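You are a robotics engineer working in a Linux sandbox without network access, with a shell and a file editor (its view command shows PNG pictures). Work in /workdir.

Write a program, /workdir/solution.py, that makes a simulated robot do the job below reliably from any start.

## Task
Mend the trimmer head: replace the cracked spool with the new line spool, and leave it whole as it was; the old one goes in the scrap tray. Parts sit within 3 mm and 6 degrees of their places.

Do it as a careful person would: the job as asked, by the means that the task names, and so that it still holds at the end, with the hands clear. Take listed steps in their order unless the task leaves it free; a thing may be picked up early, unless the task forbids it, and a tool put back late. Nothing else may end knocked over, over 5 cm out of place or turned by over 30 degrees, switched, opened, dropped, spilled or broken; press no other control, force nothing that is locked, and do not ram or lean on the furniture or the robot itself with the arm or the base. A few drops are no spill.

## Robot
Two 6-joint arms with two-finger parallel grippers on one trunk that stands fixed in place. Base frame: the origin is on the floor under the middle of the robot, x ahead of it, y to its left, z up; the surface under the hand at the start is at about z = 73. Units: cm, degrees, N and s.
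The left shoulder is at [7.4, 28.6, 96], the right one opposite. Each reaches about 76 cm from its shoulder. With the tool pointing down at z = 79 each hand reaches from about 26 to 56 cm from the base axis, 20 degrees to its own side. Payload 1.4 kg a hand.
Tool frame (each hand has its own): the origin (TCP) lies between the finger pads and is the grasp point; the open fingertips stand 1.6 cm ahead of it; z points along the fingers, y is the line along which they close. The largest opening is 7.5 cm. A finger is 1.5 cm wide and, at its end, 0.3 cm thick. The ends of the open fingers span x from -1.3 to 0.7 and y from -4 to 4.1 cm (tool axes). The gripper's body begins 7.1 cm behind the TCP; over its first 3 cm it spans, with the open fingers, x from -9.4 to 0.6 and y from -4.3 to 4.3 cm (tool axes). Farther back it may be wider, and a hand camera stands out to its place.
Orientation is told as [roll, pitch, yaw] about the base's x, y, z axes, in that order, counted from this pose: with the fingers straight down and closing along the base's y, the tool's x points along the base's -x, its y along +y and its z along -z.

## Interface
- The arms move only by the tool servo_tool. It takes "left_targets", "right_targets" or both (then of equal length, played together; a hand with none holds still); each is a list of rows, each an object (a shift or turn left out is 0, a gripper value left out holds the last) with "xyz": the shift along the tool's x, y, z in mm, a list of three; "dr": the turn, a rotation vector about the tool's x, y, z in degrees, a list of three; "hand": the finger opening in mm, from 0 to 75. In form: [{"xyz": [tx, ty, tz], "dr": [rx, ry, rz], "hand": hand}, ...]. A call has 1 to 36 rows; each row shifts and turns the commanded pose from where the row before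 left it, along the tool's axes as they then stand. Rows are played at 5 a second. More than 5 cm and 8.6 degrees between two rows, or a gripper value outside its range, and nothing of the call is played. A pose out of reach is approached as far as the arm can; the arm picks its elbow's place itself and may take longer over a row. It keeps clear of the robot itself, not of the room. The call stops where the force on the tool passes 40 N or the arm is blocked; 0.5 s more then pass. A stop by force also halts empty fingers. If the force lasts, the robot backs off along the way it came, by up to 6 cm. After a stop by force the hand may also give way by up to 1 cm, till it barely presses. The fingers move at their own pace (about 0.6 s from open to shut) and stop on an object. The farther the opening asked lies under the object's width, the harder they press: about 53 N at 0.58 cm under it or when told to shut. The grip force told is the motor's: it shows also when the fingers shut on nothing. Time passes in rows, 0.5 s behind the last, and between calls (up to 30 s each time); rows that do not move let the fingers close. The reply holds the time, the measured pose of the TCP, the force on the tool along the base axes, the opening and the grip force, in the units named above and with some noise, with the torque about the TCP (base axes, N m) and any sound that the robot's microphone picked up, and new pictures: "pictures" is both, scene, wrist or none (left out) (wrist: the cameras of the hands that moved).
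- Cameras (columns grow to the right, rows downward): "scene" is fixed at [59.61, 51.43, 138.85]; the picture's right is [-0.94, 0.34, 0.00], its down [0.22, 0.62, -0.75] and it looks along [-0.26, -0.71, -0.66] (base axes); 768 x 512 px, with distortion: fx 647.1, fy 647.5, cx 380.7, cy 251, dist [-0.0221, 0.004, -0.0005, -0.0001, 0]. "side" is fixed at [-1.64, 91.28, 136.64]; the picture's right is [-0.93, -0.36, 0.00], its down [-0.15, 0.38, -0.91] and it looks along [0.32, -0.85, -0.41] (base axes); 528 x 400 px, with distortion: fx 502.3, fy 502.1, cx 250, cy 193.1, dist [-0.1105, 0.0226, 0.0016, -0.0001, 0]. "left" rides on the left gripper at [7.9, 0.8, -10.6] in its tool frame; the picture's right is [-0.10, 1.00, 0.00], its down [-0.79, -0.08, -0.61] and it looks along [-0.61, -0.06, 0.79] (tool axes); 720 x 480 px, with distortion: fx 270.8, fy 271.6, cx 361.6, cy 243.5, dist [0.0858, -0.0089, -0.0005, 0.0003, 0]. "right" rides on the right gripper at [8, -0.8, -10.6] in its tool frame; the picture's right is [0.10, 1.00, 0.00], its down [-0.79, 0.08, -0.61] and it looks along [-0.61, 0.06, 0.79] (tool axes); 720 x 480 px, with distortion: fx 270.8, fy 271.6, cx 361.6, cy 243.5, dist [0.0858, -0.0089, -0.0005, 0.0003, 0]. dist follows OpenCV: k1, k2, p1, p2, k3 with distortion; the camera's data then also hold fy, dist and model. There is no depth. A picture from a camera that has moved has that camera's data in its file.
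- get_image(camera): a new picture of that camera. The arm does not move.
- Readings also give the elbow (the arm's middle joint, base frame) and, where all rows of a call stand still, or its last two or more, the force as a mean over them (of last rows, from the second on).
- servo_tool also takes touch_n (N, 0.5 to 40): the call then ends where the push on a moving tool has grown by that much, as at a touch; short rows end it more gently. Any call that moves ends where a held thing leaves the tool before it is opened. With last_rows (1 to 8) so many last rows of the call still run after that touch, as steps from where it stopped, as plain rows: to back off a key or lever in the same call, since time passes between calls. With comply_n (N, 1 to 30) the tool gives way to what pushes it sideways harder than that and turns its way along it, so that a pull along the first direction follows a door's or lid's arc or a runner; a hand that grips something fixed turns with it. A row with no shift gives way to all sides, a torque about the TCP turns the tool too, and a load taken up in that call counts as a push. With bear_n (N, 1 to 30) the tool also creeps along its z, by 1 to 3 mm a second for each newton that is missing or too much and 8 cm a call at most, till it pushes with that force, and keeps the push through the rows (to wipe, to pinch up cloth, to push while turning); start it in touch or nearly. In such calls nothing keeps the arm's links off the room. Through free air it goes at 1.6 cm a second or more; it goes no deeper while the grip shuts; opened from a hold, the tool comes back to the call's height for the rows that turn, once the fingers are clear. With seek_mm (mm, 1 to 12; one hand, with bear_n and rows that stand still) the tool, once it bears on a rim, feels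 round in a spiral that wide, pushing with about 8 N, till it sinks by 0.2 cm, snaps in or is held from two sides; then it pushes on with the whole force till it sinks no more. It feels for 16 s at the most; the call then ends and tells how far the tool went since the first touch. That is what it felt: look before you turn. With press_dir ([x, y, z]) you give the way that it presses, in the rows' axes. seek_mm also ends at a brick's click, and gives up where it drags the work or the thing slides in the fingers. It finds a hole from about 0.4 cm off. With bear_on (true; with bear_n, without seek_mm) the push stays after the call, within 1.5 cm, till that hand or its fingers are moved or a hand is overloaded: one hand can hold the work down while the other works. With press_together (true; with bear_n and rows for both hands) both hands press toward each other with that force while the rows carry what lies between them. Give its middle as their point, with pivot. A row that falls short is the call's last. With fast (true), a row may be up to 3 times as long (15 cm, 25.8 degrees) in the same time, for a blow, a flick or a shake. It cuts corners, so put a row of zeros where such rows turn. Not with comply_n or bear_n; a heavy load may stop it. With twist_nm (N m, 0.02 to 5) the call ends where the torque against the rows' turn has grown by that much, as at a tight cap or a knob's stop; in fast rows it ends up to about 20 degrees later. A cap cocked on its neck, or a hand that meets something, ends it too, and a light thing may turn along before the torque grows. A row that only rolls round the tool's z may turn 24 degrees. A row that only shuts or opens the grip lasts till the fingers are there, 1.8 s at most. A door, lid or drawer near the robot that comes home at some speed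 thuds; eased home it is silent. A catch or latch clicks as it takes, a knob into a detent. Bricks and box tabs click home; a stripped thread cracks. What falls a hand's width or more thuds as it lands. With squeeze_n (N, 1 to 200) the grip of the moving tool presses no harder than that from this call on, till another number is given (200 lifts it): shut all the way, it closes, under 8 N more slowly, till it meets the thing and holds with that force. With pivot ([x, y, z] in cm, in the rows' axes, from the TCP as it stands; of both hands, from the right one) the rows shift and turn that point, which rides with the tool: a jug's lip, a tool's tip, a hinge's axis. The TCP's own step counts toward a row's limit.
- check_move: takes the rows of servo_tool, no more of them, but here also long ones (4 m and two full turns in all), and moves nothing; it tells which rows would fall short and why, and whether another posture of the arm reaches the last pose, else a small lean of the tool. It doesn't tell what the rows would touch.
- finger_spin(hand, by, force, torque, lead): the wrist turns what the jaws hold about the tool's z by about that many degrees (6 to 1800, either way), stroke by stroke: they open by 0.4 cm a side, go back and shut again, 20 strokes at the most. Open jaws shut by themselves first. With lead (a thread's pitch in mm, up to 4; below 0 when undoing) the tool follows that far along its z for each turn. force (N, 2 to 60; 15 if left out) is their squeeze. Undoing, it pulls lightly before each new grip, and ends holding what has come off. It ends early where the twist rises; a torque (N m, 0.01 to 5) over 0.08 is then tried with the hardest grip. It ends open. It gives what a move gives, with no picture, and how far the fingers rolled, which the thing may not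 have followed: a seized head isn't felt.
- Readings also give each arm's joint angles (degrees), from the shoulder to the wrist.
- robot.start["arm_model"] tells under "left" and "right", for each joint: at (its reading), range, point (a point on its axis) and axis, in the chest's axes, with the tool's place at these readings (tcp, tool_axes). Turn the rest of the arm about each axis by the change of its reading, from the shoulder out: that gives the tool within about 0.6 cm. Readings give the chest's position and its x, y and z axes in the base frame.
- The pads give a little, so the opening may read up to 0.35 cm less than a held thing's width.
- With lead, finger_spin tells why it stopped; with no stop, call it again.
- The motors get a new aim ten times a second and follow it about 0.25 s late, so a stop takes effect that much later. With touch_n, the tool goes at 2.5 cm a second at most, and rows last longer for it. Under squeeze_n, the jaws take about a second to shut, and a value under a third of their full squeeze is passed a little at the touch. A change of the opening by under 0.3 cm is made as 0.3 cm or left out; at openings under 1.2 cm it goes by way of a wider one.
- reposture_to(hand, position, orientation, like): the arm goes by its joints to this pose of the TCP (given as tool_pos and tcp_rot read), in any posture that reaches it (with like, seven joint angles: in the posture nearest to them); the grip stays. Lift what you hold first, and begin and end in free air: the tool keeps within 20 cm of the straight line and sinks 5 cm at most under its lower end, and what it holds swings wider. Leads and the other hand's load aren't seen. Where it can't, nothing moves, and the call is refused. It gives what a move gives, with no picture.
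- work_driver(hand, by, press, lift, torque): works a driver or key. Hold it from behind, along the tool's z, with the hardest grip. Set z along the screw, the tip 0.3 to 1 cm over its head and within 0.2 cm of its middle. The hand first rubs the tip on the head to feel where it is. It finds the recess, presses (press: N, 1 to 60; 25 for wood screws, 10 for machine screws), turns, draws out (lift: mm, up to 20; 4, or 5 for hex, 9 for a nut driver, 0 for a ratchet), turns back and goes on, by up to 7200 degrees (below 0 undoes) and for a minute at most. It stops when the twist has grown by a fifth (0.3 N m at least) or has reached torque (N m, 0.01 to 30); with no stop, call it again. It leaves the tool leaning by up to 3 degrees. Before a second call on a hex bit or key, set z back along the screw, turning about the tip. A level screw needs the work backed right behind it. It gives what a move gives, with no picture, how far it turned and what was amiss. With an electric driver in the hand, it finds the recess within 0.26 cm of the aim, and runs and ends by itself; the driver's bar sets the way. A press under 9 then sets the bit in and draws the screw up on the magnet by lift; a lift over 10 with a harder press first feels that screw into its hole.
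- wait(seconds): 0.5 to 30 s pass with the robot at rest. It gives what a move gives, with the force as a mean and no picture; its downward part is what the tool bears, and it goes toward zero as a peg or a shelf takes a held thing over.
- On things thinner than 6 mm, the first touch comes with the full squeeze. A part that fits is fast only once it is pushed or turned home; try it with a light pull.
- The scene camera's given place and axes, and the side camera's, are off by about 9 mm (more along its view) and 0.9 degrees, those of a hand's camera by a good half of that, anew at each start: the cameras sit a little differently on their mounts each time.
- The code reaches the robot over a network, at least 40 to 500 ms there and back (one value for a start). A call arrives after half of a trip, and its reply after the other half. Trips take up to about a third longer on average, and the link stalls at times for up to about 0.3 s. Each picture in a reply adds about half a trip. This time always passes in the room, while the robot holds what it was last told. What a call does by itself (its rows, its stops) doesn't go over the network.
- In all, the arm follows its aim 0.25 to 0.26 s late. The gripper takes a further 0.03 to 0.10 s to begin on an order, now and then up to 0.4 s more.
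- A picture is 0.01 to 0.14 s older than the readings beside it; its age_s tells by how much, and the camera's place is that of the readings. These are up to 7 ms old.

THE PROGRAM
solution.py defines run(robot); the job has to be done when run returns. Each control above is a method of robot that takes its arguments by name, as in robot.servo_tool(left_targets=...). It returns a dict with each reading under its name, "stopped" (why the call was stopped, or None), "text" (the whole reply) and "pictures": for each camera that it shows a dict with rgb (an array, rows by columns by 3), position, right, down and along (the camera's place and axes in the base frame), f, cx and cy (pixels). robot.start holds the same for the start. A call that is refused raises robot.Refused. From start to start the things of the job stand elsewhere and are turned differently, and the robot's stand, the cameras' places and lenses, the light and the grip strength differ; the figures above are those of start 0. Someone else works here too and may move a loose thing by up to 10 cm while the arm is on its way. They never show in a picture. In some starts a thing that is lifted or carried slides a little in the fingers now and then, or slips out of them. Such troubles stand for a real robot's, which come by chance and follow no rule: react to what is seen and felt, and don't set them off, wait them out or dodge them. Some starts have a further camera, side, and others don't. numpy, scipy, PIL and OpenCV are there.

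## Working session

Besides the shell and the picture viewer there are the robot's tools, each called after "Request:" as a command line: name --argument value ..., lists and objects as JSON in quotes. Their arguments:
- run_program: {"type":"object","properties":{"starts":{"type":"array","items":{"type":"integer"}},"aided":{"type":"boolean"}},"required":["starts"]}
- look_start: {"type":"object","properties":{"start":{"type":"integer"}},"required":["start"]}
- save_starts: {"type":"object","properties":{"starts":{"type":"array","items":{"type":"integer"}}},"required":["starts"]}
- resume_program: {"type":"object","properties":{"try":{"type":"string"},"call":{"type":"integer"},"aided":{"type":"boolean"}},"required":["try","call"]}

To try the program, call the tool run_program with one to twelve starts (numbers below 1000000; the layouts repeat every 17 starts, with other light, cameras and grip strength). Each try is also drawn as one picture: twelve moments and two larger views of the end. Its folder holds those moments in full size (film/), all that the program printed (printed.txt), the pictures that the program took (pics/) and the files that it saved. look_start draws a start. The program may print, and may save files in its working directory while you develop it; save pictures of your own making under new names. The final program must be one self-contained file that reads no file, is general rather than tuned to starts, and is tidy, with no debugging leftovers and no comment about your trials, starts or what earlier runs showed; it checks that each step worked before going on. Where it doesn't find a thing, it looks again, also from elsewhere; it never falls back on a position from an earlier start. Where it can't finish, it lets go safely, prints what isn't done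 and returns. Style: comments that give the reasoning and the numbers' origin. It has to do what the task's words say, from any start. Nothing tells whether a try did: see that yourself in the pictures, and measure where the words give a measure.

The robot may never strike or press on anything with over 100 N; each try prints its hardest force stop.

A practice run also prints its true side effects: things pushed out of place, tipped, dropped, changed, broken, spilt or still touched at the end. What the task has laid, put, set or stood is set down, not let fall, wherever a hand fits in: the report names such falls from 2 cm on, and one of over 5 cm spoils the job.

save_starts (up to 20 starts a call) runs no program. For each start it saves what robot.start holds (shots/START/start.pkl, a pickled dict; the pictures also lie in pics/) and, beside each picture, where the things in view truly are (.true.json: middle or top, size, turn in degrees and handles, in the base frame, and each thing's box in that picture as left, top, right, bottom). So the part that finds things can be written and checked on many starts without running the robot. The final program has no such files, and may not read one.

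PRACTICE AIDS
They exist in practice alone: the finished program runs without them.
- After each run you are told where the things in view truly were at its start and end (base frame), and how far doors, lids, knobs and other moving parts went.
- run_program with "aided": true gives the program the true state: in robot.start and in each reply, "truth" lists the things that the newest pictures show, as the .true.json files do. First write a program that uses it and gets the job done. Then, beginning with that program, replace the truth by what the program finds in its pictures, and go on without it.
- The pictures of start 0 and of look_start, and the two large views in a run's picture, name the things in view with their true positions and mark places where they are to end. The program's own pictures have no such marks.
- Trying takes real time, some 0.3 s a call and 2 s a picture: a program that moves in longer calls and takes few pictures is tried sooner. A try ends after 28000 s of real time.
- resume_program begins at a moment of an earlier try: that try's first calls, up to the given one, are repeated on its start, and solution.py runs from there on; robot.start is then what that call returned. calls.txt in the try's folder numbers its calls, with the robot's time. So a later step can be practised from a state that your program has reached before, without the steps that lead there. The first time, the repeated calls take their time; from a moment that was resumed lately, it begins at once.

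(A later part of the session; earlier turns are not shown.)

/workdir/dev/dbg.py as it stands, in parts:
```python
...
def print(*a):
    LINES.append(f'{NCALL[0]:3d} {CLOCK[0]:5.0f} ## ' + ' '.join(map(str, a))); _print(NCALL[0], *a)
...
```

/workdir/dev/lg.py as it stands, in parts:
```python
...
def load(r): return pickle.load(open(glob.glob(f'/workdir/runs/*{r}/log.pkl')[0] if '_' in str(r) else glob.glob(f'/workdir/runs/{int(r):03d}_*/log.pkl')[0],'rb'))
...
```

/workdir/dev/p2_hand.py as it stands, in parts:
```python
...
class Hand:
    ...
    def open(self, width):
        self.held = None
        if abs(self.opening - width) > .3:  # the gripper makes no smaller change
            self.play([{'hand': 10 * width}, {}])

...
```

```bash
cd /workdir; sed -n 950,1422p solution.py
```

```text
        if apart(self.things[name].foot, was) > leeway:
            raise Setback(f'the {name} was not where it had been')

    def survey(self):
        """Finds head, new spool and tray before anything is taken apart."""
        views = [*(hand.view() for hand in self.hands), *self.fixed_views()]
        for name in ('housing', 'new spool'):
            if not any(self.sight(view, name) for view in views):
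                self.search(name, None)
        # A look at the head from high up shows the bare board on both sides of it.
        hand = min(self.hands, key=lambda h: apart(self.head.foot, h.base))
        overview = self.look_at(hand, self.head.foot, 24, 23)
        if not self.sight(overview, 'housing'):
            self.search('housing', hand)
        if not self.sight_tray(overview, *views):
            self.search_tray(hand)
        self.surveyed = True

    def check_load(self, hand):
        """A new picture, and from it how the part lies in the fingers now."""
        view = hand.view()
        if not hand.held:
            return view
        # First where it was, then wherever it can have slid between the pads, which are 1.5 cm wide.
        tries = [((0, 0, 0), .3, 3., 6)] + [((x, 0, z), 1., 10., 16) for z in (0, 1.2) for x in (0, -1.2, 1.2)]
        best, best_edges = hand.carried(), .35
        for offset, *leeway in tries:
            body = hand.carried()
            body.foot += hand.R @ offset
            edges = fit(view, body, list(self.things.values()), *leeway)
            if edges > best_edges:
                best, best_edges = body, edges
            if edges > .6:
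                break
        hand.hold(best)
        return view

    def settle(self, hand):
        """Finds out how the part that was let go, or has slipped, has come to rest."""
        name, view = self.astray, hand.view()
        if not self.sight(view, name):
            view = self.search(name, hand)
        if view.hand and np.linalg.norm(self.things[name].foot - self.seat(name)) < 3:
            # Both are fitted afresh, each allowing for the other. The fits are good to 0.4 cm and 1.5 degrees at
            # worst, while a part that has caught on its guide stands 1 cm or more too high.
            if self.sight(view, 'housing') and self.sight(view, name):
                part, stack = self.things[name], self.head.names + [name]
                seated = np.linalg.norm(part.foot - self.seat(name)) < .6 and angle(part.axis, UP) < 4
                if seated and stack in (MENDED[:len(stack)], AS_FOUND[:len(stack)]):
                    del self.things[name]
                    self.things['housing'] = Body(stack, self.head.foot)
        elif name == 'cracked spool':
            self.sight_tray(view)
            self.scrapped = self.tray.holds(self.things[name])
        self.astray = None

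    # ------------------------------------------------------------ planning
    # Costs only rank the choices. One unit is a small drawback, as in Hand.strain.

    def headroom(self, points, skip=()):
        """How far each point would have to rise to pass 1.5 cm over all that lies within 2 cm of it."""
        top = np.where(from_slab(points) < 2, SLAB_HIGH[2], 0.)
        for name, body in {**self.things, 'tray': self.tray}.items():
            if body and name not in skip:
                top = np.maximum(top, (apart(points, body.foot) < body.radius + 2) * (body.foot[2] + body.height))
        return top + 1.5 - points[..., 2]

    def effort(self, hand, name, feet, poses, skip=()):
        """The cost of holding the part at each of these feet (rows) in each of these poses (columns)."""
        height, _, opening = GRIPS[name]
        tcp = feet[:, None] + height * UP - PAD * poses[:, :, 2]
        cost = hand.strain(tcp, poses)
        # The hand also has to come in from behind, and to rise till its load would clear the head. The two arms
        # disagree about a place by up to 4 cm, so that much reach to spare is worth something.
        stations = tcp, tcp - 6 * poses[:, :, 2], at_height(tcp, BOARD_Z + 15.5)
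        for spare, penalty in ((.5, OUT_OF_REACH), (2., 4.), (4., 1.5)):
            cost += penalty * ~np.all([hand.reaches(at, poses, spare) for at in stations], 0)
        # The camera trails the fingers, so next to the slab the hand has to turn or lean inward to see its work.
        eyes, ground = tcp + 5 * UP + poses @ EYE, at_height(feet, hand.floor)[:, None]
        cost += 3 * sum(behind_slab(eyes, ground + way) for way in ring(0, 6, 8))
        corners = tcp[:, :, None] + hand.outline(opening) @ poses.transpose(0, 2, 1)
        return cost + 5 * self.headroom(corners, (name, *skip)).max(-1).clip(0)

    def spots(self, name):
        """Places on the board with bare wood all round the part, and a cost for the cramped and the far ones."""
        radius, from_head = Body([name], UP).radius, apart(MAP, self.head.foot)
        bare = cv2.morphologyEx(self.wood.astype(np.uint8), cv2.MORPH_CLOSE, np.ones((2, 2)))
        _, patches = cv2.connectedComponents(bare)
        bare &= np.isin(patches, patches[from_head < 12])  # wood that does not join up with the head's is no board
        gap = np.minimum(cv2.distanceTransform(bare, cv2.DIST_L2, 5), from_slab(MAP) - 2) - radius
        for body in (*self.things.values(), self.tray):
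            gap = np.minimum(gap, apart(MAP, body.foot) - body.radius - radius)
        free = (gap > (1 if self.swept else 2))[::2, ::2]  # the map's error, which a look from all sides lessens
        cost = (5 - gap).clip(0) ** 2 / 2 + from_head / 15
        return at_height(MAP[::2, ::2][free], self.head.foot[2]), cost[::2, ::2][free]

    def places(self, name, goal):
        """Where the part may go next, as a list of (kind, feet, costs). On the way to head or tray the board
        is a halfway house, from which either hand can go on: one may not reach both ends."""
        feet, cost = self.spots(name)
        if goal == 'board':
            # Only the strip midway between the arms suits both. It is kept free if the cracked spool will have
            # to change hands there, since head or tray lies beyond each arm's easy reach of 53 cm.
            ends = np.array([self.head.foot, self.tray.foot])
            hand_over = not self.scrapped and all(apart(ends, hand.base).max() > 53 for hand in self.hands)
            return [('board', feet, cost + 20 * hand_over * (np.abs(feet[:, 1]) < 11))]
        if goal == 'housing':
            aims, aim_cost = self.seat(name)[None], np.zeros(1)
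        else:  # all of these leave 1.7 cm between spool and rim; the slab may overhang one end of the tray
            offsets = np.array([(x, y, TRAY_FLOOR) for x in (-1.5, 0, 1.5) for y in (-.5, 0, .5)])
            aims = self.tray.foot + offsets @ self.tray.axes.T
            aim_cost = (offsets[:, :2] != 0).sum(1) + 3 * (8 - from_slab(aims)).clip(0)
        shape, onward = (-1, len(LEANS), len(YAWS)), []
        for hand in self.hands:
            up = self.effort(hand, name, feet, POSES).reshape(shape).min(2)
            down = (self.effort(hand, name, aims, POSES, [goal]) + aim_cost[:, None]).reshape(shape).min((0, 2))
            onward.append((up + down).min(1))
        return [(goal, aims, aim_cost), ('board', feet, cost + 6 + np.min(onward, 0))]

    def turn_cost(self, name, turn):
        return np.abs(self.turned[name] + turn) / 2 if name in self.turned else np.abs(turn) / 200

    def no_way(self, reason):
        """Breaks off a step that has no plan. The first time, a better look at everything may yet give one."""
        if self.swept:
            raise GiveUp(reason)
        self.swept = True
        for view in self.sweep():
            for name in list(self.things):
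                self.sight(view, name)
            self.chart(view)
        raise Setback(reason)

    def choose_grip(self, name, goal):
        """The hand and its orientation for taking the part up. The lean has to suit both ends of the way."""
        part, places = self.place_of(name), self.places(name, goal) if goal else []
        poses, skip = turn_onto(UP, part.axis) @ POSES, ['housing'] * int(self.raised(name))
        options = []
        for hand in self.hands:
            cost = self.effort(hand, name, part.foot[None], poses, skip).reshape(len(LEANS), -1) + 2 * hand.resting
            if places:
                there = np.vstack([self.effort(hand, name, feet, POSES, [kind]) + extra[:, None]
                                   for kind, feet, extra in places]).min(0, initial=OUT_OF_REACH)
                cost += (there.reshape(len(LEANS), 1, -1) + self.turn_cost(name, YAWS - YAWS[:, None])).min(2)
            options.append((cost.min(), hand, POSES[cost.argmin()]))
        cost, hand, R = min(options, key=lambda option: option[0])
        if cost >= OUT_OF_REACH:
            self.no_way(f'no hand reaches the {name} and a place for it')
        return hand, R

    def choose_place(self, hand, goal):
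        """Kind of place, foot and turn about the vertical for the part in this hand."""
        name, options = hand.held.name, []
        for kind, feet, extra in self.places(name, goal):
            if len(feet):
                cost = self.effort(hand, name, feet, hand.upright(YAWS), [kind])
                cost += extra[:, None] + self.turn_cost(name, YAWS)
                i, k = np.unravel_index(cost.argmin(), cost.shape)
                options.append((cost[i, k], kind, feet[i], YAWS[k]))
        best = min(options, key=lambda option: option[0], default=[OUT_OF_REACH])
        if best[0] >= OUT_OF_REACH:
            self.no_way(f'there is no place in reach for the {name}')
        return best[1:]

    # ------------------------------------------------------------ moving

    def fly(self, hand, tcp, R):
        """Up and over, no higher than the things under the way make necessary, as height costs reach."""
        ways = []
        for bulge in (-6, 0, 6):
            points, poses = hand.arc(tcp, R, bulge)
            swept = points[:, None] + hand.corners() @ poses.transpose(0, 2, 1)
            # 5.6 cm clears the tallest loose part, wherever someone may have put it in the meantime.
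            rise = np.maximum(self.headroom(swept), hand.floor + 5.6 - swept[..., 2]).max(1)
            points[:, 2] = np.maximum(points[:, 2], (points[:, 2] + rise).max())
            # A way that bows outward may pass round the slab's corner instead of over it. But only the straight
            # line is sure to lie over the board, and the leaflet stands 5 cm beyond that.
            stray = apart(points, np.linspace(points[0], points[-1], len(points))).max()
            cost = points[:, 2].mean() + (stray / 4) ** 2 + 15 * (~hand.reaches(points, poses, .5)).any()
            ways.append((cost, points, poses))
        _, points, poses = min(ways, key=lambda way: way[0])
        if points[0, 2] > hand.tcp[2] + .3:
            hand.move(points[0], hand.R, step=2.)
        hand.follow(zip(points[1:], poses[1:]))

    def rest(self, hand):
        """Out to the hand's own side, high over the slab's end, where it hides nothing and is in no way."""
        if not hand.resting:
            bearing = 40 * np.sign(hand.base[1])
            self.fly(hand, hand.around(bearing, 25, 99), about(2, bearing) @ about(1, -5) @ DOWN)
            hand.resting = True

    def travel(self, hand, tcp, R):
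        """One hand works at a time, so the other is sent to rest first."""
        self.rest(self.hands[hand is self.hands[0]])
        self.fly(hand, tcp, R)

    def withdraw(self, hand):
        """Straight up till the fingertips, or the load, are clear of everything near them.
        The first 3 cm go slowly, as that is how far a part runs in its guide."""
        tip = hand.carried().foot if hand.held else hand.tcp + 1.6 * hand.R[:, 2]
        rise = max(self.headroom(ring(tip, 4, 8)).max(), hand.floor + 8 - tip[2])
        if rise > .5:
            hand.shift(min(rise, 3), step=.4)
        if rise > 3:
            hand.shift(rise - 3, step=1.5)

    def carry(self, hand, foot, turn):
        R = hand.upright(turn)
        self.travel(hand, foot - R @ hand.held.foot, R)
        return self.check_load(hand)

    # ------------------------------------------------------------ handling the parts

    def grip_pose(self, name, R):
        part = self.place_of(name)
        R = turn_onto(UP, part.axis) @ R
        return part.foot + GRIPS[name][0] * part.axis - PAD * R[:, 2], R

    def approach(self, name, goal):
        """Brings the open fingers of the better hand round the part, with two looks on the way in."""
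        key = name if name in self.things else 'housing'
        hand, R = self.choose_grip(name, goal)
        tcp, axes = self.grip_pose(name, R)
        # Over the board the first look is from farther back, to take in a part that has been moved.
        self.travel(hand, tcp - (6 if self.raised(name) else 10) * axes[:, 2], axes)
        hand.open(GRIPS[name][2])
        self.refind(hand.view(), key, 5)
        (tcp, axes), axis = self.grip_pose(name, R), self.place_of(name).axis
        hand.move(tcp + (hand.tcp[2] - 1 - tcp[2]) * axis, axes, step=2.)
        hand.move(tcp + 3 * axis, axes)
        self.refind(hand.view(), key, 1)
        # Each move starts from the measured pose, so the shorter they get, the less the soft joints leave over.
        (tcp, axes), axis = self.grip_pose(name, R), self.place_of(name).axis
        hand.move(tcp + 2 * axis, axes)
        hand.move(tcp + UP, axes, step=.5)
        if hand.lower(hand.tcp[2] - tcp[2], force=8) and hand.tcp[2] > tcp[2] + .5:
            raise Setback(f'the fingers met something on the way down to the {name}')
        return hand

    def take_out(self, name):
        """Strikes the part from the loose things, or else from the top of the head."""
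        if not self.things.pop(name, None):
            self.things['housing'] = Body(self.head.names[:-1], self.head.foot)

    def pick(self, name, goal):
        hand = self.approach(name, goal)
        hand.close(self.squeeze)
        if abs(hand.opening - GRIPS[name][1]) > .4:
            raise Setback(f'the fingers shut to {hand.opening} cm, which is not the width of the {name}')
        hand.hold(self.place_of(name))
        # The pads have drawn the part to their middle and set its wall along them.
        hand.held.foot[1] = hand.held.axis[1] = 0
        hand.held.axis = unit(hand.held.axis)
        hand.gripped_as = hand.R
        self.take_out(name)
        self.scrapped &= name != 'cracked spool'
        self.astray = None
        self.withdraw(hand)
        self.chart(self.check_load(hand))
        return hand

    def let_go(self, hand, turn):
        """Opens on a part that is borne, rises and looks how it stands."""
        name = self.astray = hand.held.name
        self.things[name], self.regrip = hand.carried(), False
        if name in self.turned:
            self.turned[name] += turn
        hand.open(GRIPS[name][2])
        self.withdraw(hand)
        self.settle(hand)

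    def set_down(self, hand, foot, turn):
        """Lowers the load till it is borne, which may be up to 2.5 cm under the height that was reckoned."""
        def over():
            return hand.carried().foot[2] - foot[2]

        hand.bring_foot(foot + (over() - .5) * UP, turn)
        hand.bring_foot(foot + 4.5 * UP, turn)  # still over the tray's rim and any loose part
        borne = hand.lower(over() + 2.5)
        if borne and over() > 1:  # friction can pass for a touch, but not for one twice as hard
            borne = hand.lower(over() + 2.5, force=12)
        if not borne or over() > 1.6:
            self.wood[apart(MAP, foot) < 3] = False
            raise Setback(f'the {hand.held.name} did not come to rest at the height of its place')
        self.let_go(hand, turn)

    def park(self, hand, foot, turn):
        foot = at_height(foot, hand.floor)
        self.carry(hand, foot + 6 * UP, turn)
        self.set_down(hand, foot, turn)

    def scrap(self, hand):
        """Looks at the tray from beside it, as the spool would hide it from above, and sets the spool in."""
        if not self.sight_tray(self.look_at(hand, self.tray.foot + TRAY_RIM * UP, 12, 15)):
            self.search_tray(hand)
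            raise Setback('the tray was not beside the hand')
        kind, foot, turn = self.choose_place(hand, 'tray')
        if kind == 'board':
            self.park(hand, foot, turn)
            return
        # If enough of the rim shows past the spool, the view from close over it is the better one.
        if self.sight_tray(self.carry(hand, foot - 8 * hand.upright(turn)[:, 2], turn)):
            kind, foot, turn = self.choose_place(hand, 'tray')
        if kind == 'tray':
            self.set_down(hand, foot, turn)

    def insert(self, hand, turn):
        """Lines the part up with the housing, both seen in the same pictures, and lowers it in."""
        name = hand.held.name
        if self.head_seen_by is not hand:  # the arms disagree about its place, and the load would hide half of it
            self.refind(self.look_at(hand, self.head.foot + 3 * UP, 10, 15), 'housing', 6)
        view = self.carry(hand, self.head.foot + (self.head.height + 1.5) * UP, turn)
        for looks in range(6):
            self.refind(view, 'housing', 1 if looks else 5)
            part, seat = hand.carried(), self.seat(name)
            off = apart(part.foot, seat)
            if looks and off < .3 and angle(part.axis, UP) < 1.5:  # so short a way is left to the joints' readings
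                break
            hand.bring_foot(at_height(seat, part.foot[2] if off > 1.5 else seat[2] + ENTRY[name] + .8), turn)
            view = self.check_load(hand)
        for height in (.4, 0.):  # two small steps downward take up the joints' backlash of about 0.3 cm
            hand.bring_foot(seat + (ENTRY[name] + height) * UP, turn, step=.2)
        hand.lower(ENTRY[name] + 1.2)
        if hand.carried().foot[2] > seat[2] + .4:  # it may only be rubbing in its guide
            hand.lower(hand.carried().foot[2] - seat[2] + 1.2, force=10)
        self.check_load(hand)
        if hand.carried().foot[2] > seat[2] + .5:
            self.regrip = True
            raise Setback(f'the {name} stopped short of its seat')
        self.let_go(hand, turn)

    def latch(self):
        """Presses the cover home with the open fingertips on its shoulder, and tries it with a light pull."""
        hand = self.approach('cover', None)
        z = hand.tcp[2]
        for force in (25, 32):  # push fits take 30 N at most, and the arm stops at 40
            hand.lower(4, force)
            hand.shift(z + .3 - hand.tcp[2])
            # The arm gives 1 cm for 14 N, so 0.8 cm pulls on a latched cover with about 10 N, and a weak grip
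            # slides before the catches yield. A loose cover just comes along, for under 2 N.
            hand.close(10)
            before = hand.force[2]
            hand.shift(.8)
            fast = before - hand.force[2] > 5
            hand.shift(-.8)
            hand.open(WIDE_OPEN)
            if fast:
                break
        # The cover counts as loose until a picture shows that the pull has left it in its seat.
        cover = self.place_of('cover')
        self.take_out('cover')
        self.things['cover'], self.astray = cover, 'cover'
        self.withdraw(hand)
        self.settle(hand)
        self.latched = fast and self.head.names == MENDED
        if not self.latched:
            raise Setback('the cover does not hold yet')

    # ------------------------------------------------------------ the order of things

    def transfer(self, name, goal):
        """Takes the part to its goal, or to the board if that is the better way there."""
        hand = next((h for h in self.hands if h.held), None) or self.pick(name, goal)
        kind, foot, turn = self.choose_place(hand, goal)
        if kind == 'housing':
            self.insert(hand, turn)
        elif kind == 'tray':
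            self.scrap(hand)
        else:
            self.park(hand, foot, turn)

    def in_the_way(self, name):
        """Whether a loose part overlaps the head, the tray or another part by more than the errors of sight."""
        if name == 'housing' or (name == 'cracked spool' and self.scrapped):
            return False
        part = self.things[name]
        return any(apart(part.foot, other.foot) < part.radius + other.radius - 1.5
                   for other in (*self.things.values(), self.tray) if other is not part)

    def next_part(self):
        """The part that has to be moved next, or None if all are in their places."""
        stack = self.head.names
        for hand in self.hands:
            if hand.held:
                return hand.held.name
        fallen = [name for name in self.things if self.in_the_way(name)]
        if fallen:
            self.regrip = True
            return fallen[-1]  # the things are listed as they came to rest, so this one lies on top
        if stack != MENDED[:len(stack)]:
            return stack[-1]
        if not self.scrapped:
            return 'cracked spool'
        return MENDED[len(stack)] if stack != MENDED else None

    def next_step(self):
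        name, stack = self.next_part(), self.head.names
        if name is None:
            self.latch()
        elif name == 'cracked spool':
            self.transfer(name, 'tray')
        else:
            due = self.scrapped and stack + [name] == MENDED[:len(stack) + 1]
            self.transfer(name, 'housing' if due and not self.regrip else 'board')

    def recover(self):
        """After a setback: clear of the work, with open fingers unless they hold a part."""
        for hand in self.hands:
            if not hand.resting:
                if not hand.held:
                    hand.open(WIDE_OPEN)
                self.withdraw(hand)
                if self.astray:
                    self.settle(hand)

    def mend(self):
        setbacks = 0  # since the last step that worked
        for _ in range(30):  # the job takes 7 steps if nothing goes amiss and one hand reaches all
            try:
                if setbacks:
                    self.recover()
                if not self.surveyed:
                    self.survey()
                self.next_step()
                setbacks = 0
            except Setback as setback:
                print(f'Setback: {setback}.')
                setbacks += 1
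                if isinstance(setback, Slip):  # the search begins under the hand, and the next grip is firmer
                    name = self.astray = setback.part.name
                    self.things[name] = Body([name], at_height(setback.part.foot, self.head.foot[2]))
                    self.squeeze, self.regrip = 45, False
            if self.latched:
                return
            if setbacks > 8:  # a moved part and a slip together cause half as many; to go on would only do harm
                break
        raise GiveUp('the setbacks do not end')

    def stand_down(self):
        """Sets down whatever is still held, and takes both hands away from the work."""
        for hand in sorted(self.hands, key=lambda h: not h.held):
            with suppress(Setback, GiveUp):
                if hand.held:
                    self.transfer(hand.held.name, 'board')
            with suppress(Setback):
                if hand.held:  # no free place was reached, so it goes straight down till something bears it
                    hand.lower(hand.carried().foot[2] - hand.floor + 2.5)
            with suppress(Setback):
                if not hand.resting:
                    hand.open(WIDE_OPEN)
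                    self.withdraw(hand)
                    self.rest(hand)

    def undone(self):
        stack = self.head.names if 'housing' in self.things else AS_FOUND
        tasks = {'the cracked spool is not in the scrap tray': self.scrapped}
        for count, name in enumerate(MENDED[1:], 2):
            tasks[f'the {name} is not fitted'] = stack[:count] == MENDED[:count]
        tasks['the cover is not known to be fast'] = self.latched
        return [task for task, done in tasks.items() if not done]


def run(robot):
    job = Job(robot)
    try:
        job.mend()
    except GiveUp as reason:
        print(f'Giving up, as {reason}.')
    finally:
        job.stand_down()
        undone = job.undone()
        print(f'Not done: {"; ".join(undone)}.' if undone else 'The head is mended and the old spool is in the tray.')
```

Request:
run_program --starts '[700,701,702,703,704,705,706,707,708,709,710,711]'

```text
start 700: the program ran to its end; ended at 347 s after 212 calls; force stops 0; side effects: none; picture: runs/043_start700/film.png
truly, at the start (base frame, cm): trimmer head middle [47.0, -13.2, 77.4], turned -93.0 degrees; new line spool middle [42.9, -33.8, 76.2], turned 79.0 degrees; bump knob middle [47.0, -13.2, 81.8], turned -93.0 degrees; head cover middle [47.0, -13.2, 81.0], turned -93.0 degrees; scrap tray top [53.8, 15.3, 74.6], turned 92.0 degrees; trimmer head board middle [46.9, -6.9, 73.6], turned -88.0 degrees; scrap tray middle [53.8, 15.3, 75.6], turned -88.0 degrees
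truly, at the end (base frame, cm): trimmer head middle [47.0, -13.2, 77.4], turned -93.0 degrees; new line spool middle [47.1, -13.2, 79.6], turned 148.0 degrees; bump knob middle [47.0, -13.3, 81.8], turned -92.0 degrees; head cover middle [47.0, -13.2, 81.0], turned -94.0 degrees; cracked spool middle [53.6, 15.2, 76.6], turned -61.0 degrees; scrap tray top [53.8, 15.3, 74.6], turned 92.0 degrees
Setback: the cracked spool slipped from the fingers.
The head is mended and the old spool is in the tray.

start 701: the program ran to its end; ended at 275 s after 180 calls; force stops 0; side effects: none; picture: runs/043_start701/film.png
truly, at the start (base frame, cm): trimmer head middle [35.9, -2.2, 77.4], turned -109.0 degrees; new line spool middle [34.9, -21.1, 76.2], turned -143.0 degrees; bump knob middle [35.9, -2.2, 81.8], turned -109.0 degrees; head cover middle [35.9, -2.2, 81.0], turned -109.0 degrees; scrap tray top [49.3, 16.6, 74.6], turned 88.0 degrees; trimmer head board middle [41.0, -5.0, 73.6], turned -92.0 degrees; scrap tray middle [49.3, 16.6, 75.6], turned -92.0 degrees; trimmer head leaflet middle [71.5, -1.8, 86.3], turned -89.0 degrees
truly, at the end (base frame, cm): trimmer head middle [35.9, -2.2, 77.4], turned -109.0 degrees; new line spool middle [35.9, -2.2, 79.6], turned -124.0 degrees; bump knob middle [35.9, -2.2, 81.8], turned -109.0 degrees; head cover middle [35.9, -2.2, 81.0], turned -109.0 degrees; cracked spool middle [48.8, 17.1, 76.6], turned -89.0 degrees; scrap tray top [49.3, 16.6, 74.6], turned 88.0 degrees
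The head is mended and the old spool is in the tray.

start 702: the program ran to its end; ended at 314 s after 185 calls; force stops 0; side effects: none; picture: runs/043_start702/film.png
truly, at the start (base frame, cm): trimmer head middle [44.9, 0.3, 77.4], turned -113.0 degrees; new line spool middle [42.9, -24.6, 76.2], turned -166.0 degrees; bump knob middle [44.9, 0.3, 81.8], turned -113.0 degrees; head cover middle [44.9, 0.3, 81.0], turned -113.0 degrees; scrap tray top [57.9, 21.7, 74.6], turned 89.0 degrees; trimmer head board middle [49.9, -0.2, 73.6], turned -91.0 degrees; scrap tray middle [57.9, 21.7, 75.6], turned -91.0 degrees
truly, at the end (base frame, cm): trimmer head middle [44.9, 0.3, 77.4], turned -113.0 degrees; new line spool middle [44.9, 0.3, 79.6], turned -145.0 degrees; bump knob middle [45.0, 0.3, 81.8], turned -111.0 degrees; head cover middle [44.9, 0.3, 81.0], turned -112.0 degrees; cracked spool middle [56.8, 21.8, 76.6], turned -88.0 degrees; scrap tray top [57.9, 21.7, 74.6], turned 89.0 degrees
The head is mended and the old spool is in the tray.

start 703: the program ran to its end; ended at 329 s after 177 calls; force stops 0; side effects: none; picture: runs/043_start703/film.png
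truly, at the start (base frame, cm): trimmer head middle [36.3, -6.5, 77.4], turned -91.0 degrees; new line spool middle [49.7, -23.8, 76.2], turned -162.0 degrees; bump knob middle [36.3, -6.5, 81.8], turned -91.0 degrees; head cover middle [36.3, -6.5, 81.0], turned -91.0 degrees; scrap tray top [46.2, 20.7, 74.6], turned 92.0 degrees; trimmer head board middle [39.5, -1.6, 73.6], turned -88.0 degrees; scrap tray middle [46.2, 20.7, 75.6], turned -88.0 degrees; trimmer head leaflet middle [71.8, 2.3, 86.3], turned -87.0 degrees
truly, at the end (base frame, cm): trimmer head middle [36.3, -6.5, 77.4], turned -91.0 degrees; new line spool middle [36.3, -6.4, 79.6], turned -142.0 degrees; bump knob middle [36.3, -6.5, 81.8], turned -92.0 degrees; head cover middle [36.3, -6.5, 81.0], turned -92.0 degrees; cracked spool middle [46.1, 21.0, 76.6], turned -62.0 degrees; scrap tray top [46.2, 20.7, 74.6], turned 92.0 degrees; scrap tray middle [46.2, 20.7, 75.6], turned -88.0 degrees
The head is mended and the old spool is in the tray.

start 704: the program ran to its end; ended at 279 s after 186 calls; force stops 0; side effects: none; picture: runs/043_start704/film.png
truly, at the start (base frame, cm): trimmer head middle [31.7, 6.4, 77.4], turned -102.0 degrees; new line spool middle [43.5, -19.7, 76.2], turned -106.0 degrees; bump knob middle [31.7, 6.4, 81.8], turned -102.0 degrees; head cover middle [31.7, 6.4, 81.0], turned -102.0 degrees; scrap tray top [44.1, 25.9, 74.6], turned 87.0 degrees; scrap tray middle [44.1, 25.9, 75.6], turned -93.0 degrees; trimmer head board middle [35.4, 4.3, 73.6], turned -93.0 degrees; trimmer head leaflet middle [66.3, -1.7, 86.3], turned -88.0 degrees
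truly, at the end (base frame, cm): trimmer head middle [31.8, 6.4, 77.4], turned -102.0 degrees; new line spool middle [31.8, 6.3, 79.6], turned -76.0 degrees; bump knob middle [31.8, 6.3, 81.8], turned -102.0 degrees; head cover middle [31.8, 6.4, 81.0], turned -102.0 degrees; cracked spool middle [43.9, 26.4, 76.6], turned -72.0 degrees; scrap tray top [44.1, 25.9, 74.6], turned 87.0 degrees; scrap tray middle [44.1, 25.9, 75.6], turned -93.0 degrees
The head is mended and the old spool is in the tray.

start 705: the program ran to its end; ended at 307 s after 196 calls; force stops 0; side effects: none; picture: runs/043_start705/film.png
truly, at the start (base frame, cm): trimmer head middle [39.2, 2.1, 77.4], turned -68.0 degrees; new line spool middle [34.2, -23.8, 76.2], turned 89.0 degrees; bump knob middle [39.2, 2.1, 81.8], turned -68.0 degrees; head cover middle [39.2, 2.1, 81.0], turned -68.0 degrees; scrap tray top [40.3, 24.4, 74.6], turned 89.0 degrees; trimmer head board middle [32.5, 2.5, 73.6], turned -91.0 degrees; scrap tray middle [40.3, 24.4, 75.6], turned -91.0 degrees; trimmer head leaflet middle [62.6, -1.3, 86.3], turned -88.0 degrees
truly, at the end (base frame, cm): trimmer head middle [39.2, 2.1, 77.4], turned -68.0 degrees; new line spool middle [39.3, 2.1, 79.6], turned 110.0 degrees; bump knob middle [39.2, 2.1, 81.8], turned -68.0 degrees; head cover middle [39.2, 2.1, 81.0], turned -69.0 degrees; cracked spool middle [40.0, 24.5, 76.6], turned -38.0 degrees; scrap tray top [40.3, 24.4, 74.6], turned 89.0 degrees; scrap tray middle [40.3, 24.4, 75.6], turned -91.0 degrees
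Setback: the cracked spool slipped from the fingers.
The head is mended and the old spool is in the tray.

start 706: the program ran to its end; ended at 265 s after 177 calls; force stops 0; side effects: none; picture: runs/043_start706/film.png
truly, at the start (base frame, cm): trimmer head middle [31.2, -6.8, 77.4], turned -102.0 degrees; new line spool middle [44.6, -25.4, 76.2], turned 129.0 degrees; bump knob middle [31.2, -6.8, 81.8], turned -102.0 degrees; head cover middle [31.2, -6.8, 81.0], turned -102.0 degrees; scrap tray top [44.6, 15.6, 74.6], turned 89.0 degrees; scrap tray middle [44.6, 15.6, 75.6], turned -91.0 degrees; trimmer head board middle [36.8, -6.3, 73.6], turned -91.0 degrees; trimmer head leaflet middle [67.3, -0.4, 86.3], turned -89.0 degrees
truly, at the end (base frame, cm): trimmer head middle [31.2, -6.8, 77.4], turned -102.0 degrees; new line spool middle [31.1, -6.7, 79.6], turned 159.0 degrees; bump knob middle [31.2, -6.7, 81.8], turned -93.0 degrees; head cover middle [31.2, -6.8, 81.0], turned -101.0 degrees; cracked spool middle [44.2, 15.7, 76.6], turned -82.0 degrees; scrap tray top [44.6, 15.6, 74.6], turned 89.0 degrees; scrap tray middle [44.6, 15.6, 75.6], turned -91.0 degrees
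Setback: the knob slipped from the fingers.
The head is mended and the old spool is in the tray.

start 707: the program ran to its end; ended at 302 s after 178 calls; force stops 0; side effects: none; picture: runs/043_start707/film.png
truly, at the start (base frame, cm): trimmer head middle [36.1, 2.9, 77.4], turned -115.0 degrees; new line spool middle [38.5, -23.6, 76.2], turned -153.0 degrees; bump knob middle [36.1, 2.9, 81.8], turned -115.0 degrees; head cover middle [36.1, 2.9, 81.0], turned -115.0 degrees; scrap tray top [47.8, 23.6, 74.6], turned 90.0 degrees; scrap tray middle [47.8, 23.6, 75.6], turned -90.0 degrees; trimmer head board middle [40.3, 1.6, 73.6], turned -90.0 degrees; trimmer head leaflet middle [71.9, -2.7, 86.3], turned -87.0 degrees
truly, at the end (base frame, cm): trimmer head middle [36.1, 2.9, 77.4], turned -115.0 degrees; new line spool middle [36.1, 2.9, 79.6], turned -83.0 degrees; bump knob middle [36.0, 2.9, 81.8], turned -115.0 degrees; head cover middle [36.1, 2.9, 81.0], turned -115.0 degrees; cracked spool middle [47.9, 23.6, 76.6], turned -124.0 degrees; scrap tray top [47.8, 23.6, 74.6], turned 90.0 degrees; scrap tray middle [47.8, 23.6, 75.6], turned -90.0 degrees
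The head is mended and the old spool is in the tray.

start 708: the program ran to its end; ended at 259 s after 174 calls; force stops 0; side effects: none; picture: runs/043_start708/film.png
truly, at the start (base frame, cm): trimmer head middle [23.7, 21.3, 77.4], turned -34.0 degrees; new line spool middle [38.0, 15.3, 76.2], turned -60.0 degrees; bump knob middle [23.8, 21.3, 81.8], turned -35.0 degrees; head cover middle [23.7, 21.3, 81.0], turned -34.0 degrees; scrap tray top [12.5, 49.0, 74.6], turned 134.0 degrees; trimmer head leaflet middle [39.0, 54.0, 86.3], turned -48.0 degrees; trimmer head board middle [22.2, 28.1, 73.6], turned -46.0 degrees; scrap tray middle [12.5, 49.0, 75.6], turned -46.0 degrees
truly, at the end (base frame, cm): trimmer head middle [23.7, 21.3, 77.4], turned -34.0 degrees; new line spool middle [23.8, 21.3, 79.6], turned -80.0 degrees; bump knob middle [23.8, 21.4, 81.8], turned -35.0 degrees; head cover middle [23.7, 21.3, 81.0], turned -33.0 degrees; cracked spool middle [11.0, 50.5, 76.6], turned 55.0 degrees; scrap tray top [12.5, 49.0, 74.6], turned 134.0 degrees; trimmer head leaflet middle [39.0, 54.0, 86.3], turned -48.0 degrees; scrap tray middle [12.5, 49.0, 75.6], turned -46.0 degrees; trimmer head board middle [22.2, 28.1, 73.6], turned -46.0 degrees
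The head is mended and the old spool is in the tray.

start 709: the program ran to its end; ended at 295 s after 185 calls; force stops 0; side effects: none; picture: runs/043_start709/film.png
truly, at the start (base frame, cm): trimmer head middle [29.5, -6.5, 77.4], turned -117.0 degrees; new line spool middle [26.3, -31.5, 76.2], turned -179.0 degrees; bump knob middle [29.5, -6.5, 81.8], turned -117.0 degrees; head cover middle [29.5, -6.5, 81.0], turned -117.0 degrees; scrap tray top [43.2, 15.9, 74.6], turned 88.0 degrees; trimmer head board middle [34.9, -5.7, 73.6], turned -92.0 degrees; scrap tray middle [43.2, 15.9, 75.6], turned -92.0 degrees; trimmer head leaflet middle [64.1, 0.3, 86.3], turned -91.0 degrees
truly, at the end (base frame, cm): trimmer head middle [29.5, -6.5, 77.4], turned -117.0 degrees; new line spool middle [29.5, -6.5, 79.6], turned 171.0 degrees; bump knob middle [29.5, -6.5, 81.8], turned -119.0 degrees; head cover middle [29.5, -6.5, 81.0], turned -116.0 degrees; cracked spool middle [43.3, 15.9, 76.6], turned -86.0 degrees; scrap tray top [43.2, 15.9, 74.6], turned 88.0 degrees; scrap tray middle [43.2, 15.9, 75.6], turned -92.0 degrees
Setback: the knob was not where it had been.
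The head is mended and the old spool is in the tray.

start 710: the program ran to its end; ended at 330 s after 185 calls; force stops 0; side effects: none; picture: runs/043_start710/film.png
truly, at the start (base frame, cm): trimmer head middle [41.2, -4.7, 77.4], turned -111.0 degrees; new line spool middle [47.2, -25.5, 76.2], turned 30.0 degrees; bump knob middle [41.2, -4.7, 81.8], turned -111.0 degrees; head cover middle [41.2, -4.7, 81.0], turned -111.0 degrees; scrap tray top [53.8, 21.4, 74.6], turned 91.0 degrees; trimmer head board middle [46.5, -0.6, 73.6], turned -89.0 degrees; scrap tray middle [53.8, 21.4, 75.6], turned -89.0 degrees
truly, at the end (base frame, cm): trimmer head middle [41.2, -4.7, 77.4], turned -111.0 degrees; new line spool middle [41.2, -4.7, 79.6], turned 51.0 degrees; bump knob middle [41.3, -4.7, 81.8], turned -110.0 degrees; head cover middle [41.2, -4.7, 81.0], turned -111.0 degrees; cracked spool middle [53.3, 21.7, 76.6], turned -80.0 degrees; scrap tray top [53.8, 21.4, 74.6], turned 91.0 degrees
The head is mended and the old spool is in the tray.

start 711: the program ran to its end; ended at 319 s after 176 calls; force stops 0; side effects: none; picture: runs/043_start711/film.png
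truly, at the start (base frame, cm): trimmer head middle [34.3, -7.4, 77.4], turned -71.0 degrees; new line spool middle [35.2, -29.9, 76.2], turned 24.0 degrees; bump knob middle [34.3, -7.4, 81.8], turned -71.0 degrees; head cover middle [34.3, -7.4, 81.0], turned -71.0 degrees; scrap tray top [37.1, 17.0, 74.6], turned 91.0 degrees; trimmer head board middle [30.1, -5.1, 73.6], turned -89.0 degrees; scrap tray middle [37.1, 17.0, 75.6], turned -89.0 degrees; trimmer head leaflet middle [62.3, -14.4, 86.3], turned -93.0 degrees
truly, at the end (base frame, cm): trimmer head middle [34.3, -7.3, 77.4], turned -71.0 degrees; new line spool middle [34.3, -7.3, 79.6], turned 53.0 degrees; bump knob middle [34.2, -7.4, 81.8], turned -71.0 degrees; head cover middle [34.3, -7.3, 81.0], turned -72.0 degrees; cracked spool middle [36.8, 17.0, 76.6], turned -51.0 degrees; scrap tray top [37.1, 17.0, 74.6], turned 91.0 degrees; scrap tray middle [37.1, 17.0, 75.6], turned -89.0 degrees
The head is mended and the old spool is in the tray.
```

View /workdir/runs/043_start706/film.png

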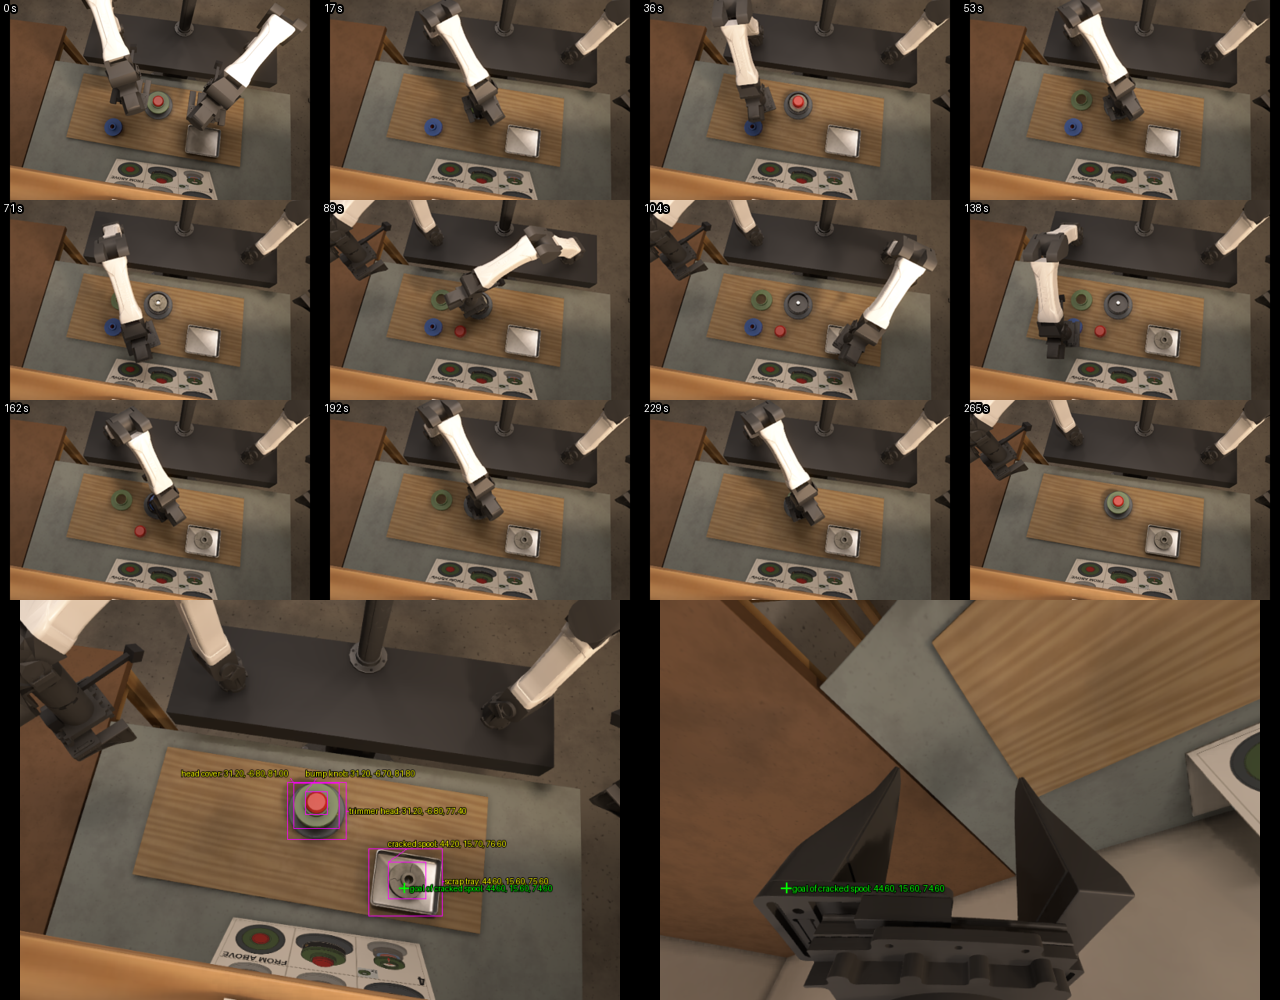

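```bash
cd /workdir; ls runs/043_start706; grep -n -i -B6 -A4 "left the tool" runs/043_start706/calls.txt | cut -c1-260 | head -40; echo; head -5 runs/043_start706/calls.txt | cut -c1-260
```

```text
calls.txt
film
film.png
pics
printed.txt
solution.py

1 0.1 s get_image
2 0.5 s get_image
3 0.8 s get_image
4 0.9 s get_image
5 1.6 s get_image
```

```bash
cd /workdir/runs/043_start706; sed -n 28,66p calls.txt | cut -c1-200; python - <<'E'
import json,glob,numpy as np
for f in sorted(glob.glob('pics/*right.json'))[:22]:
    d=json.load(open(f)); r=np.array(d['right']); print(f, np.round(d['position'],1), 'yaw of picture right %.1f'%np.degrees(np.arctan2(r[1],r[0])), d.get('clock',''))
E
```

```text
28 45.3 s servo_tool
29 45.4 s get_image
30 47.4 s servo_tool
31 49.9 s servo_tool
32 49.9 s get_image
33 51.4 s servo_tool
34 52.8 s servo_tool
35 52.9 s get_image
36 54.7 s servo_tool
37 55.9 s servo_tool
38 57.5 s servo_tool
39 59.9 s servo_tool
40 62.1 s servo_tool
41 62.9 s servo_tool
42 63.0 s get_image
43 65.3 s servo_tool
44 65.4 s get_image
45 66.5 s servo_tool
46 68.9 s servo_tool
47 70.3 s servo_tool
48 71.3 s servo_tool
49 71.4 s get_image
50 77.2 s servo_tool
51 83.6 s servo_tool
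52 84.8 s servo_tool
53 84.9 s get_image
54 86.3 s servo_tool
55 87.5 s servo_tool
56 87.6 s get_image
57 89.0 s servo_tool
58 90.4 s servo_tool
59 92.0 s servo_tool
60 93.6 s servo_tool
61 95.8 s servo_tool
62 96.8 s servo_tool
63 96.9 s get_image
64 97.3 s get_image
65 98.4 s servo_tool
66 100.2 s servo_tool
pics/000_right.json [ 21.7 -16.2 107.9] yaw of picture right 95.9 
pics/002_right.json [ 21.7 -16.2 107.9] yaw of picture right 95.9 
pics/005_right.json [ 21.7 -16.2 107.9] yaw of picture right 95.9 
pics/009_right.json [ 16.7 -11.7 107.1] yaw of picture right 86.0 
pics/012_right.json [ 24.3 -10.9  99.1] yaw of picture right 124.5 
pics/015_right.json [ 23.9 -11.   96. ] yaw of picture right 126.0 
pics/024_right.json [ 24.1 -10.9  98.3] yaw of picture right 125.5 
pics/026_right.json [ 23.9 -28.9  98.7] yaw of picture right 124.9 
pics/035_right.json [ 24.3 -28.8  94.1] yaw of picture right 125.7 
pics/039_right.json [ 22.5 -11.8  98.1] yaw of picture right 126.2 
pics/043_right.json [ 23.2 -11.2  95.3] yaw of picture right 125.4 
pics/051_right.json [ 23.2 -11.4  95.1] yaw of picture right 125.8 
pics/054_right.json [ 37.2 -17.4  95.6] yaw of picture right 125.1 
pics/060_right.json [ 37.3 -17.5  93.3] yaw of picture right 126.0 
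pics/098_right.json [ 37.6 -28.   98.9] yaw of picture right 105.4 
pics/102_right.json [ 36.3 -27.8  91.6] yaw of picture right 105.8 
pics/110_right.json [ 36.7 -27.5  96.2] yaw of picture right 105.3 
pics/111_right.json [ 36.7 -27.5  96.2] yaw of picture right 105.3 
pics/113_right.json [ 30.  -28.1  99.5] yaw of picture right 124.5 
pics/116_right.json [ 25.1 -12.5  96.7] yaw of picture right 135.8 
pics/118_right.json [ 25.  -11.9  96.2] yaw of picture right 135.7 
pics/122_right.json [ 24.9 -11.8  92. ] yaw of picture right 135.2 
```

```bash
cd /workdir; ls runs | tail -5; grep -n "Slip" dev/p2_hand.py dev/p3_job.py; cat dev/final.sh; cat dev/build.sh
```

```text
043_start707
043_start708
043_start709
043_start710
043_start711
dev/p2_hand.py:25:class Slip(Setback):
dev/p2_hand.py:160:            raise Slip(part)
dev/p3_job.py:663:                if isinstance(setback, Slip):  # the search begins under the hand, and the next grip is firmer
cd /workdir/dev; cat p1_vision.py p2_hand.py p3_job.py | grep -v "^ *trace(" > ../solution.py; python -m py_compile ../solution.py && rm -rf ../__pycache__; grep -n "trace" ../solution.py; awk 'length>120{print FILENAME": "FNR" "length}' ../solution.py; python -m pyflakes ../solution.py 2>/dev/null
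cd /workdir/dev; cat p1_vision.py p2_hand.py p3_job.py dbg.py > ../solution.py; python -m py_compile ../solution.py && rm -rf ../__pycache__
```

```bash
cd /workdir/runs/043_start706; python - <<'E'
import json,glob,numpy as np
for f in sorted(glob.glob('pics/*right.json'))[21:45]:
    d=json.load(open(f)); r=np.array(d['right']); print(f, np.round(d['position'],1), 'yaw of picture right %.1f'%np.degrees(np.arctan2(r[1],r[0])))
E
cat printed.txt; sed -n 120,160p calls.txt | tr '\n' ';'
```

```text
pics/122_right.json [ 24.9 -11.8  92. ] yaw of picture right 135.2
pics/127_right.json [ 24.9 -11.7  94.9] yaw of picture right 134.9
pics/131_right.json [ 36.1 -18.2  96.4] yaw of picture right 125.3
pics/134_right.json [ 36.6 -17.8  89.5] yaw of picture right 125.5
pics/142_right.json [ 36.9 -17.7  94.1] yaw of picture right 125.7
pics/145_right.json [ 22.8 -11.2  95.4] yaw of picture right 125.9
pics/147_right.json [ 23.  -11.3  95.2] yaw of picture right 125.4
pics/152_right.json [ 23.1 -11.4  92. ] yaw of picture right 125.6
pics/156_right.json [ 23.2 -11.5  96. ] yaw of picture right 125.6
pics/160_right.json [ 24.  -28.8  97.5] yaw of picture right 125.5
pics/163_right.json [ 23.9 -28.9  90.3] yaw of picture right 125.8
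pics/171_right.json [ 24.2 -28.7  95.3] yaw of picture right 125.3
pics/174_right.json [ 24.1 -10.6  98.8] yaw of picture right 125.3
pics/176_right.json [ 24.1 -11.   97.2] yaw of picture right 125.0
pics/178_right.json [ 24.2 -11.1  96.8] yaw of picture right 124.9
pics/183_right.json [ 23.9 -10.8  93.2] yaw of picture right 125.3
pics/187_right.json [ 23.9 -10.9  96.6] yaw of picture right 125.1
pics/189_right.json [ 24.7 -12.1  99.2] yaw of picture right 135.2
pics/193_right.json [ 24.7 -11.9  96.2] yaw of picture right 135.4
pics/206_right.json [ 25.  -12.   97.1] yaw of picture right 136.1
Setback: the knob slipped from the fingers.
The head is mended and the old spool is in the tray.
120 188.5 s servo_tool;121 188.6 s get_image;122 189.9 s servo_tool;123 190.0 s get_image;124 191.8 s servo_tool;125 193.2 s servo_tool;126 196.4 s servo_tool;127 196.5 s get_image;128 197.8 s servo_tool;129 199.9 s servo_tool;130 200.7 s servo_tool;131 200.8 s get_image;132 205.4 s servo_tool;133 206.4 s servo_tool;134 206.5 s get_image;135 207.7 s servo_tool;136 209.9 s servo_tool;137 210.0 s get_image;138 211.2 s servo_tool;139 212.6 s servo_tool;140 214.0 s servo_tool;141 215.6 s servo_tool;142 217.8 s servo_tool;143 219.2 s servo_tool;144 219.3 s get_image;145 220.9 s servo_tool;146 223.3 s servo_tool;147 223.4 s get_image;148 225.0 s servo_tool;149 225.1 s get_image;150 226.3 s servo_tool;151 226.4 s get_image;152 227.9 s servo_tool;153 229.3 s servo_tool;154 233.0 s servo_tool;155 233.1 s get_image;156 234.4 s servo_tool;157 236.6 s servo_tool;158 237.4 s servo_tool;159 237.5 s get_image;160 239.2 s servo_tool;
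```

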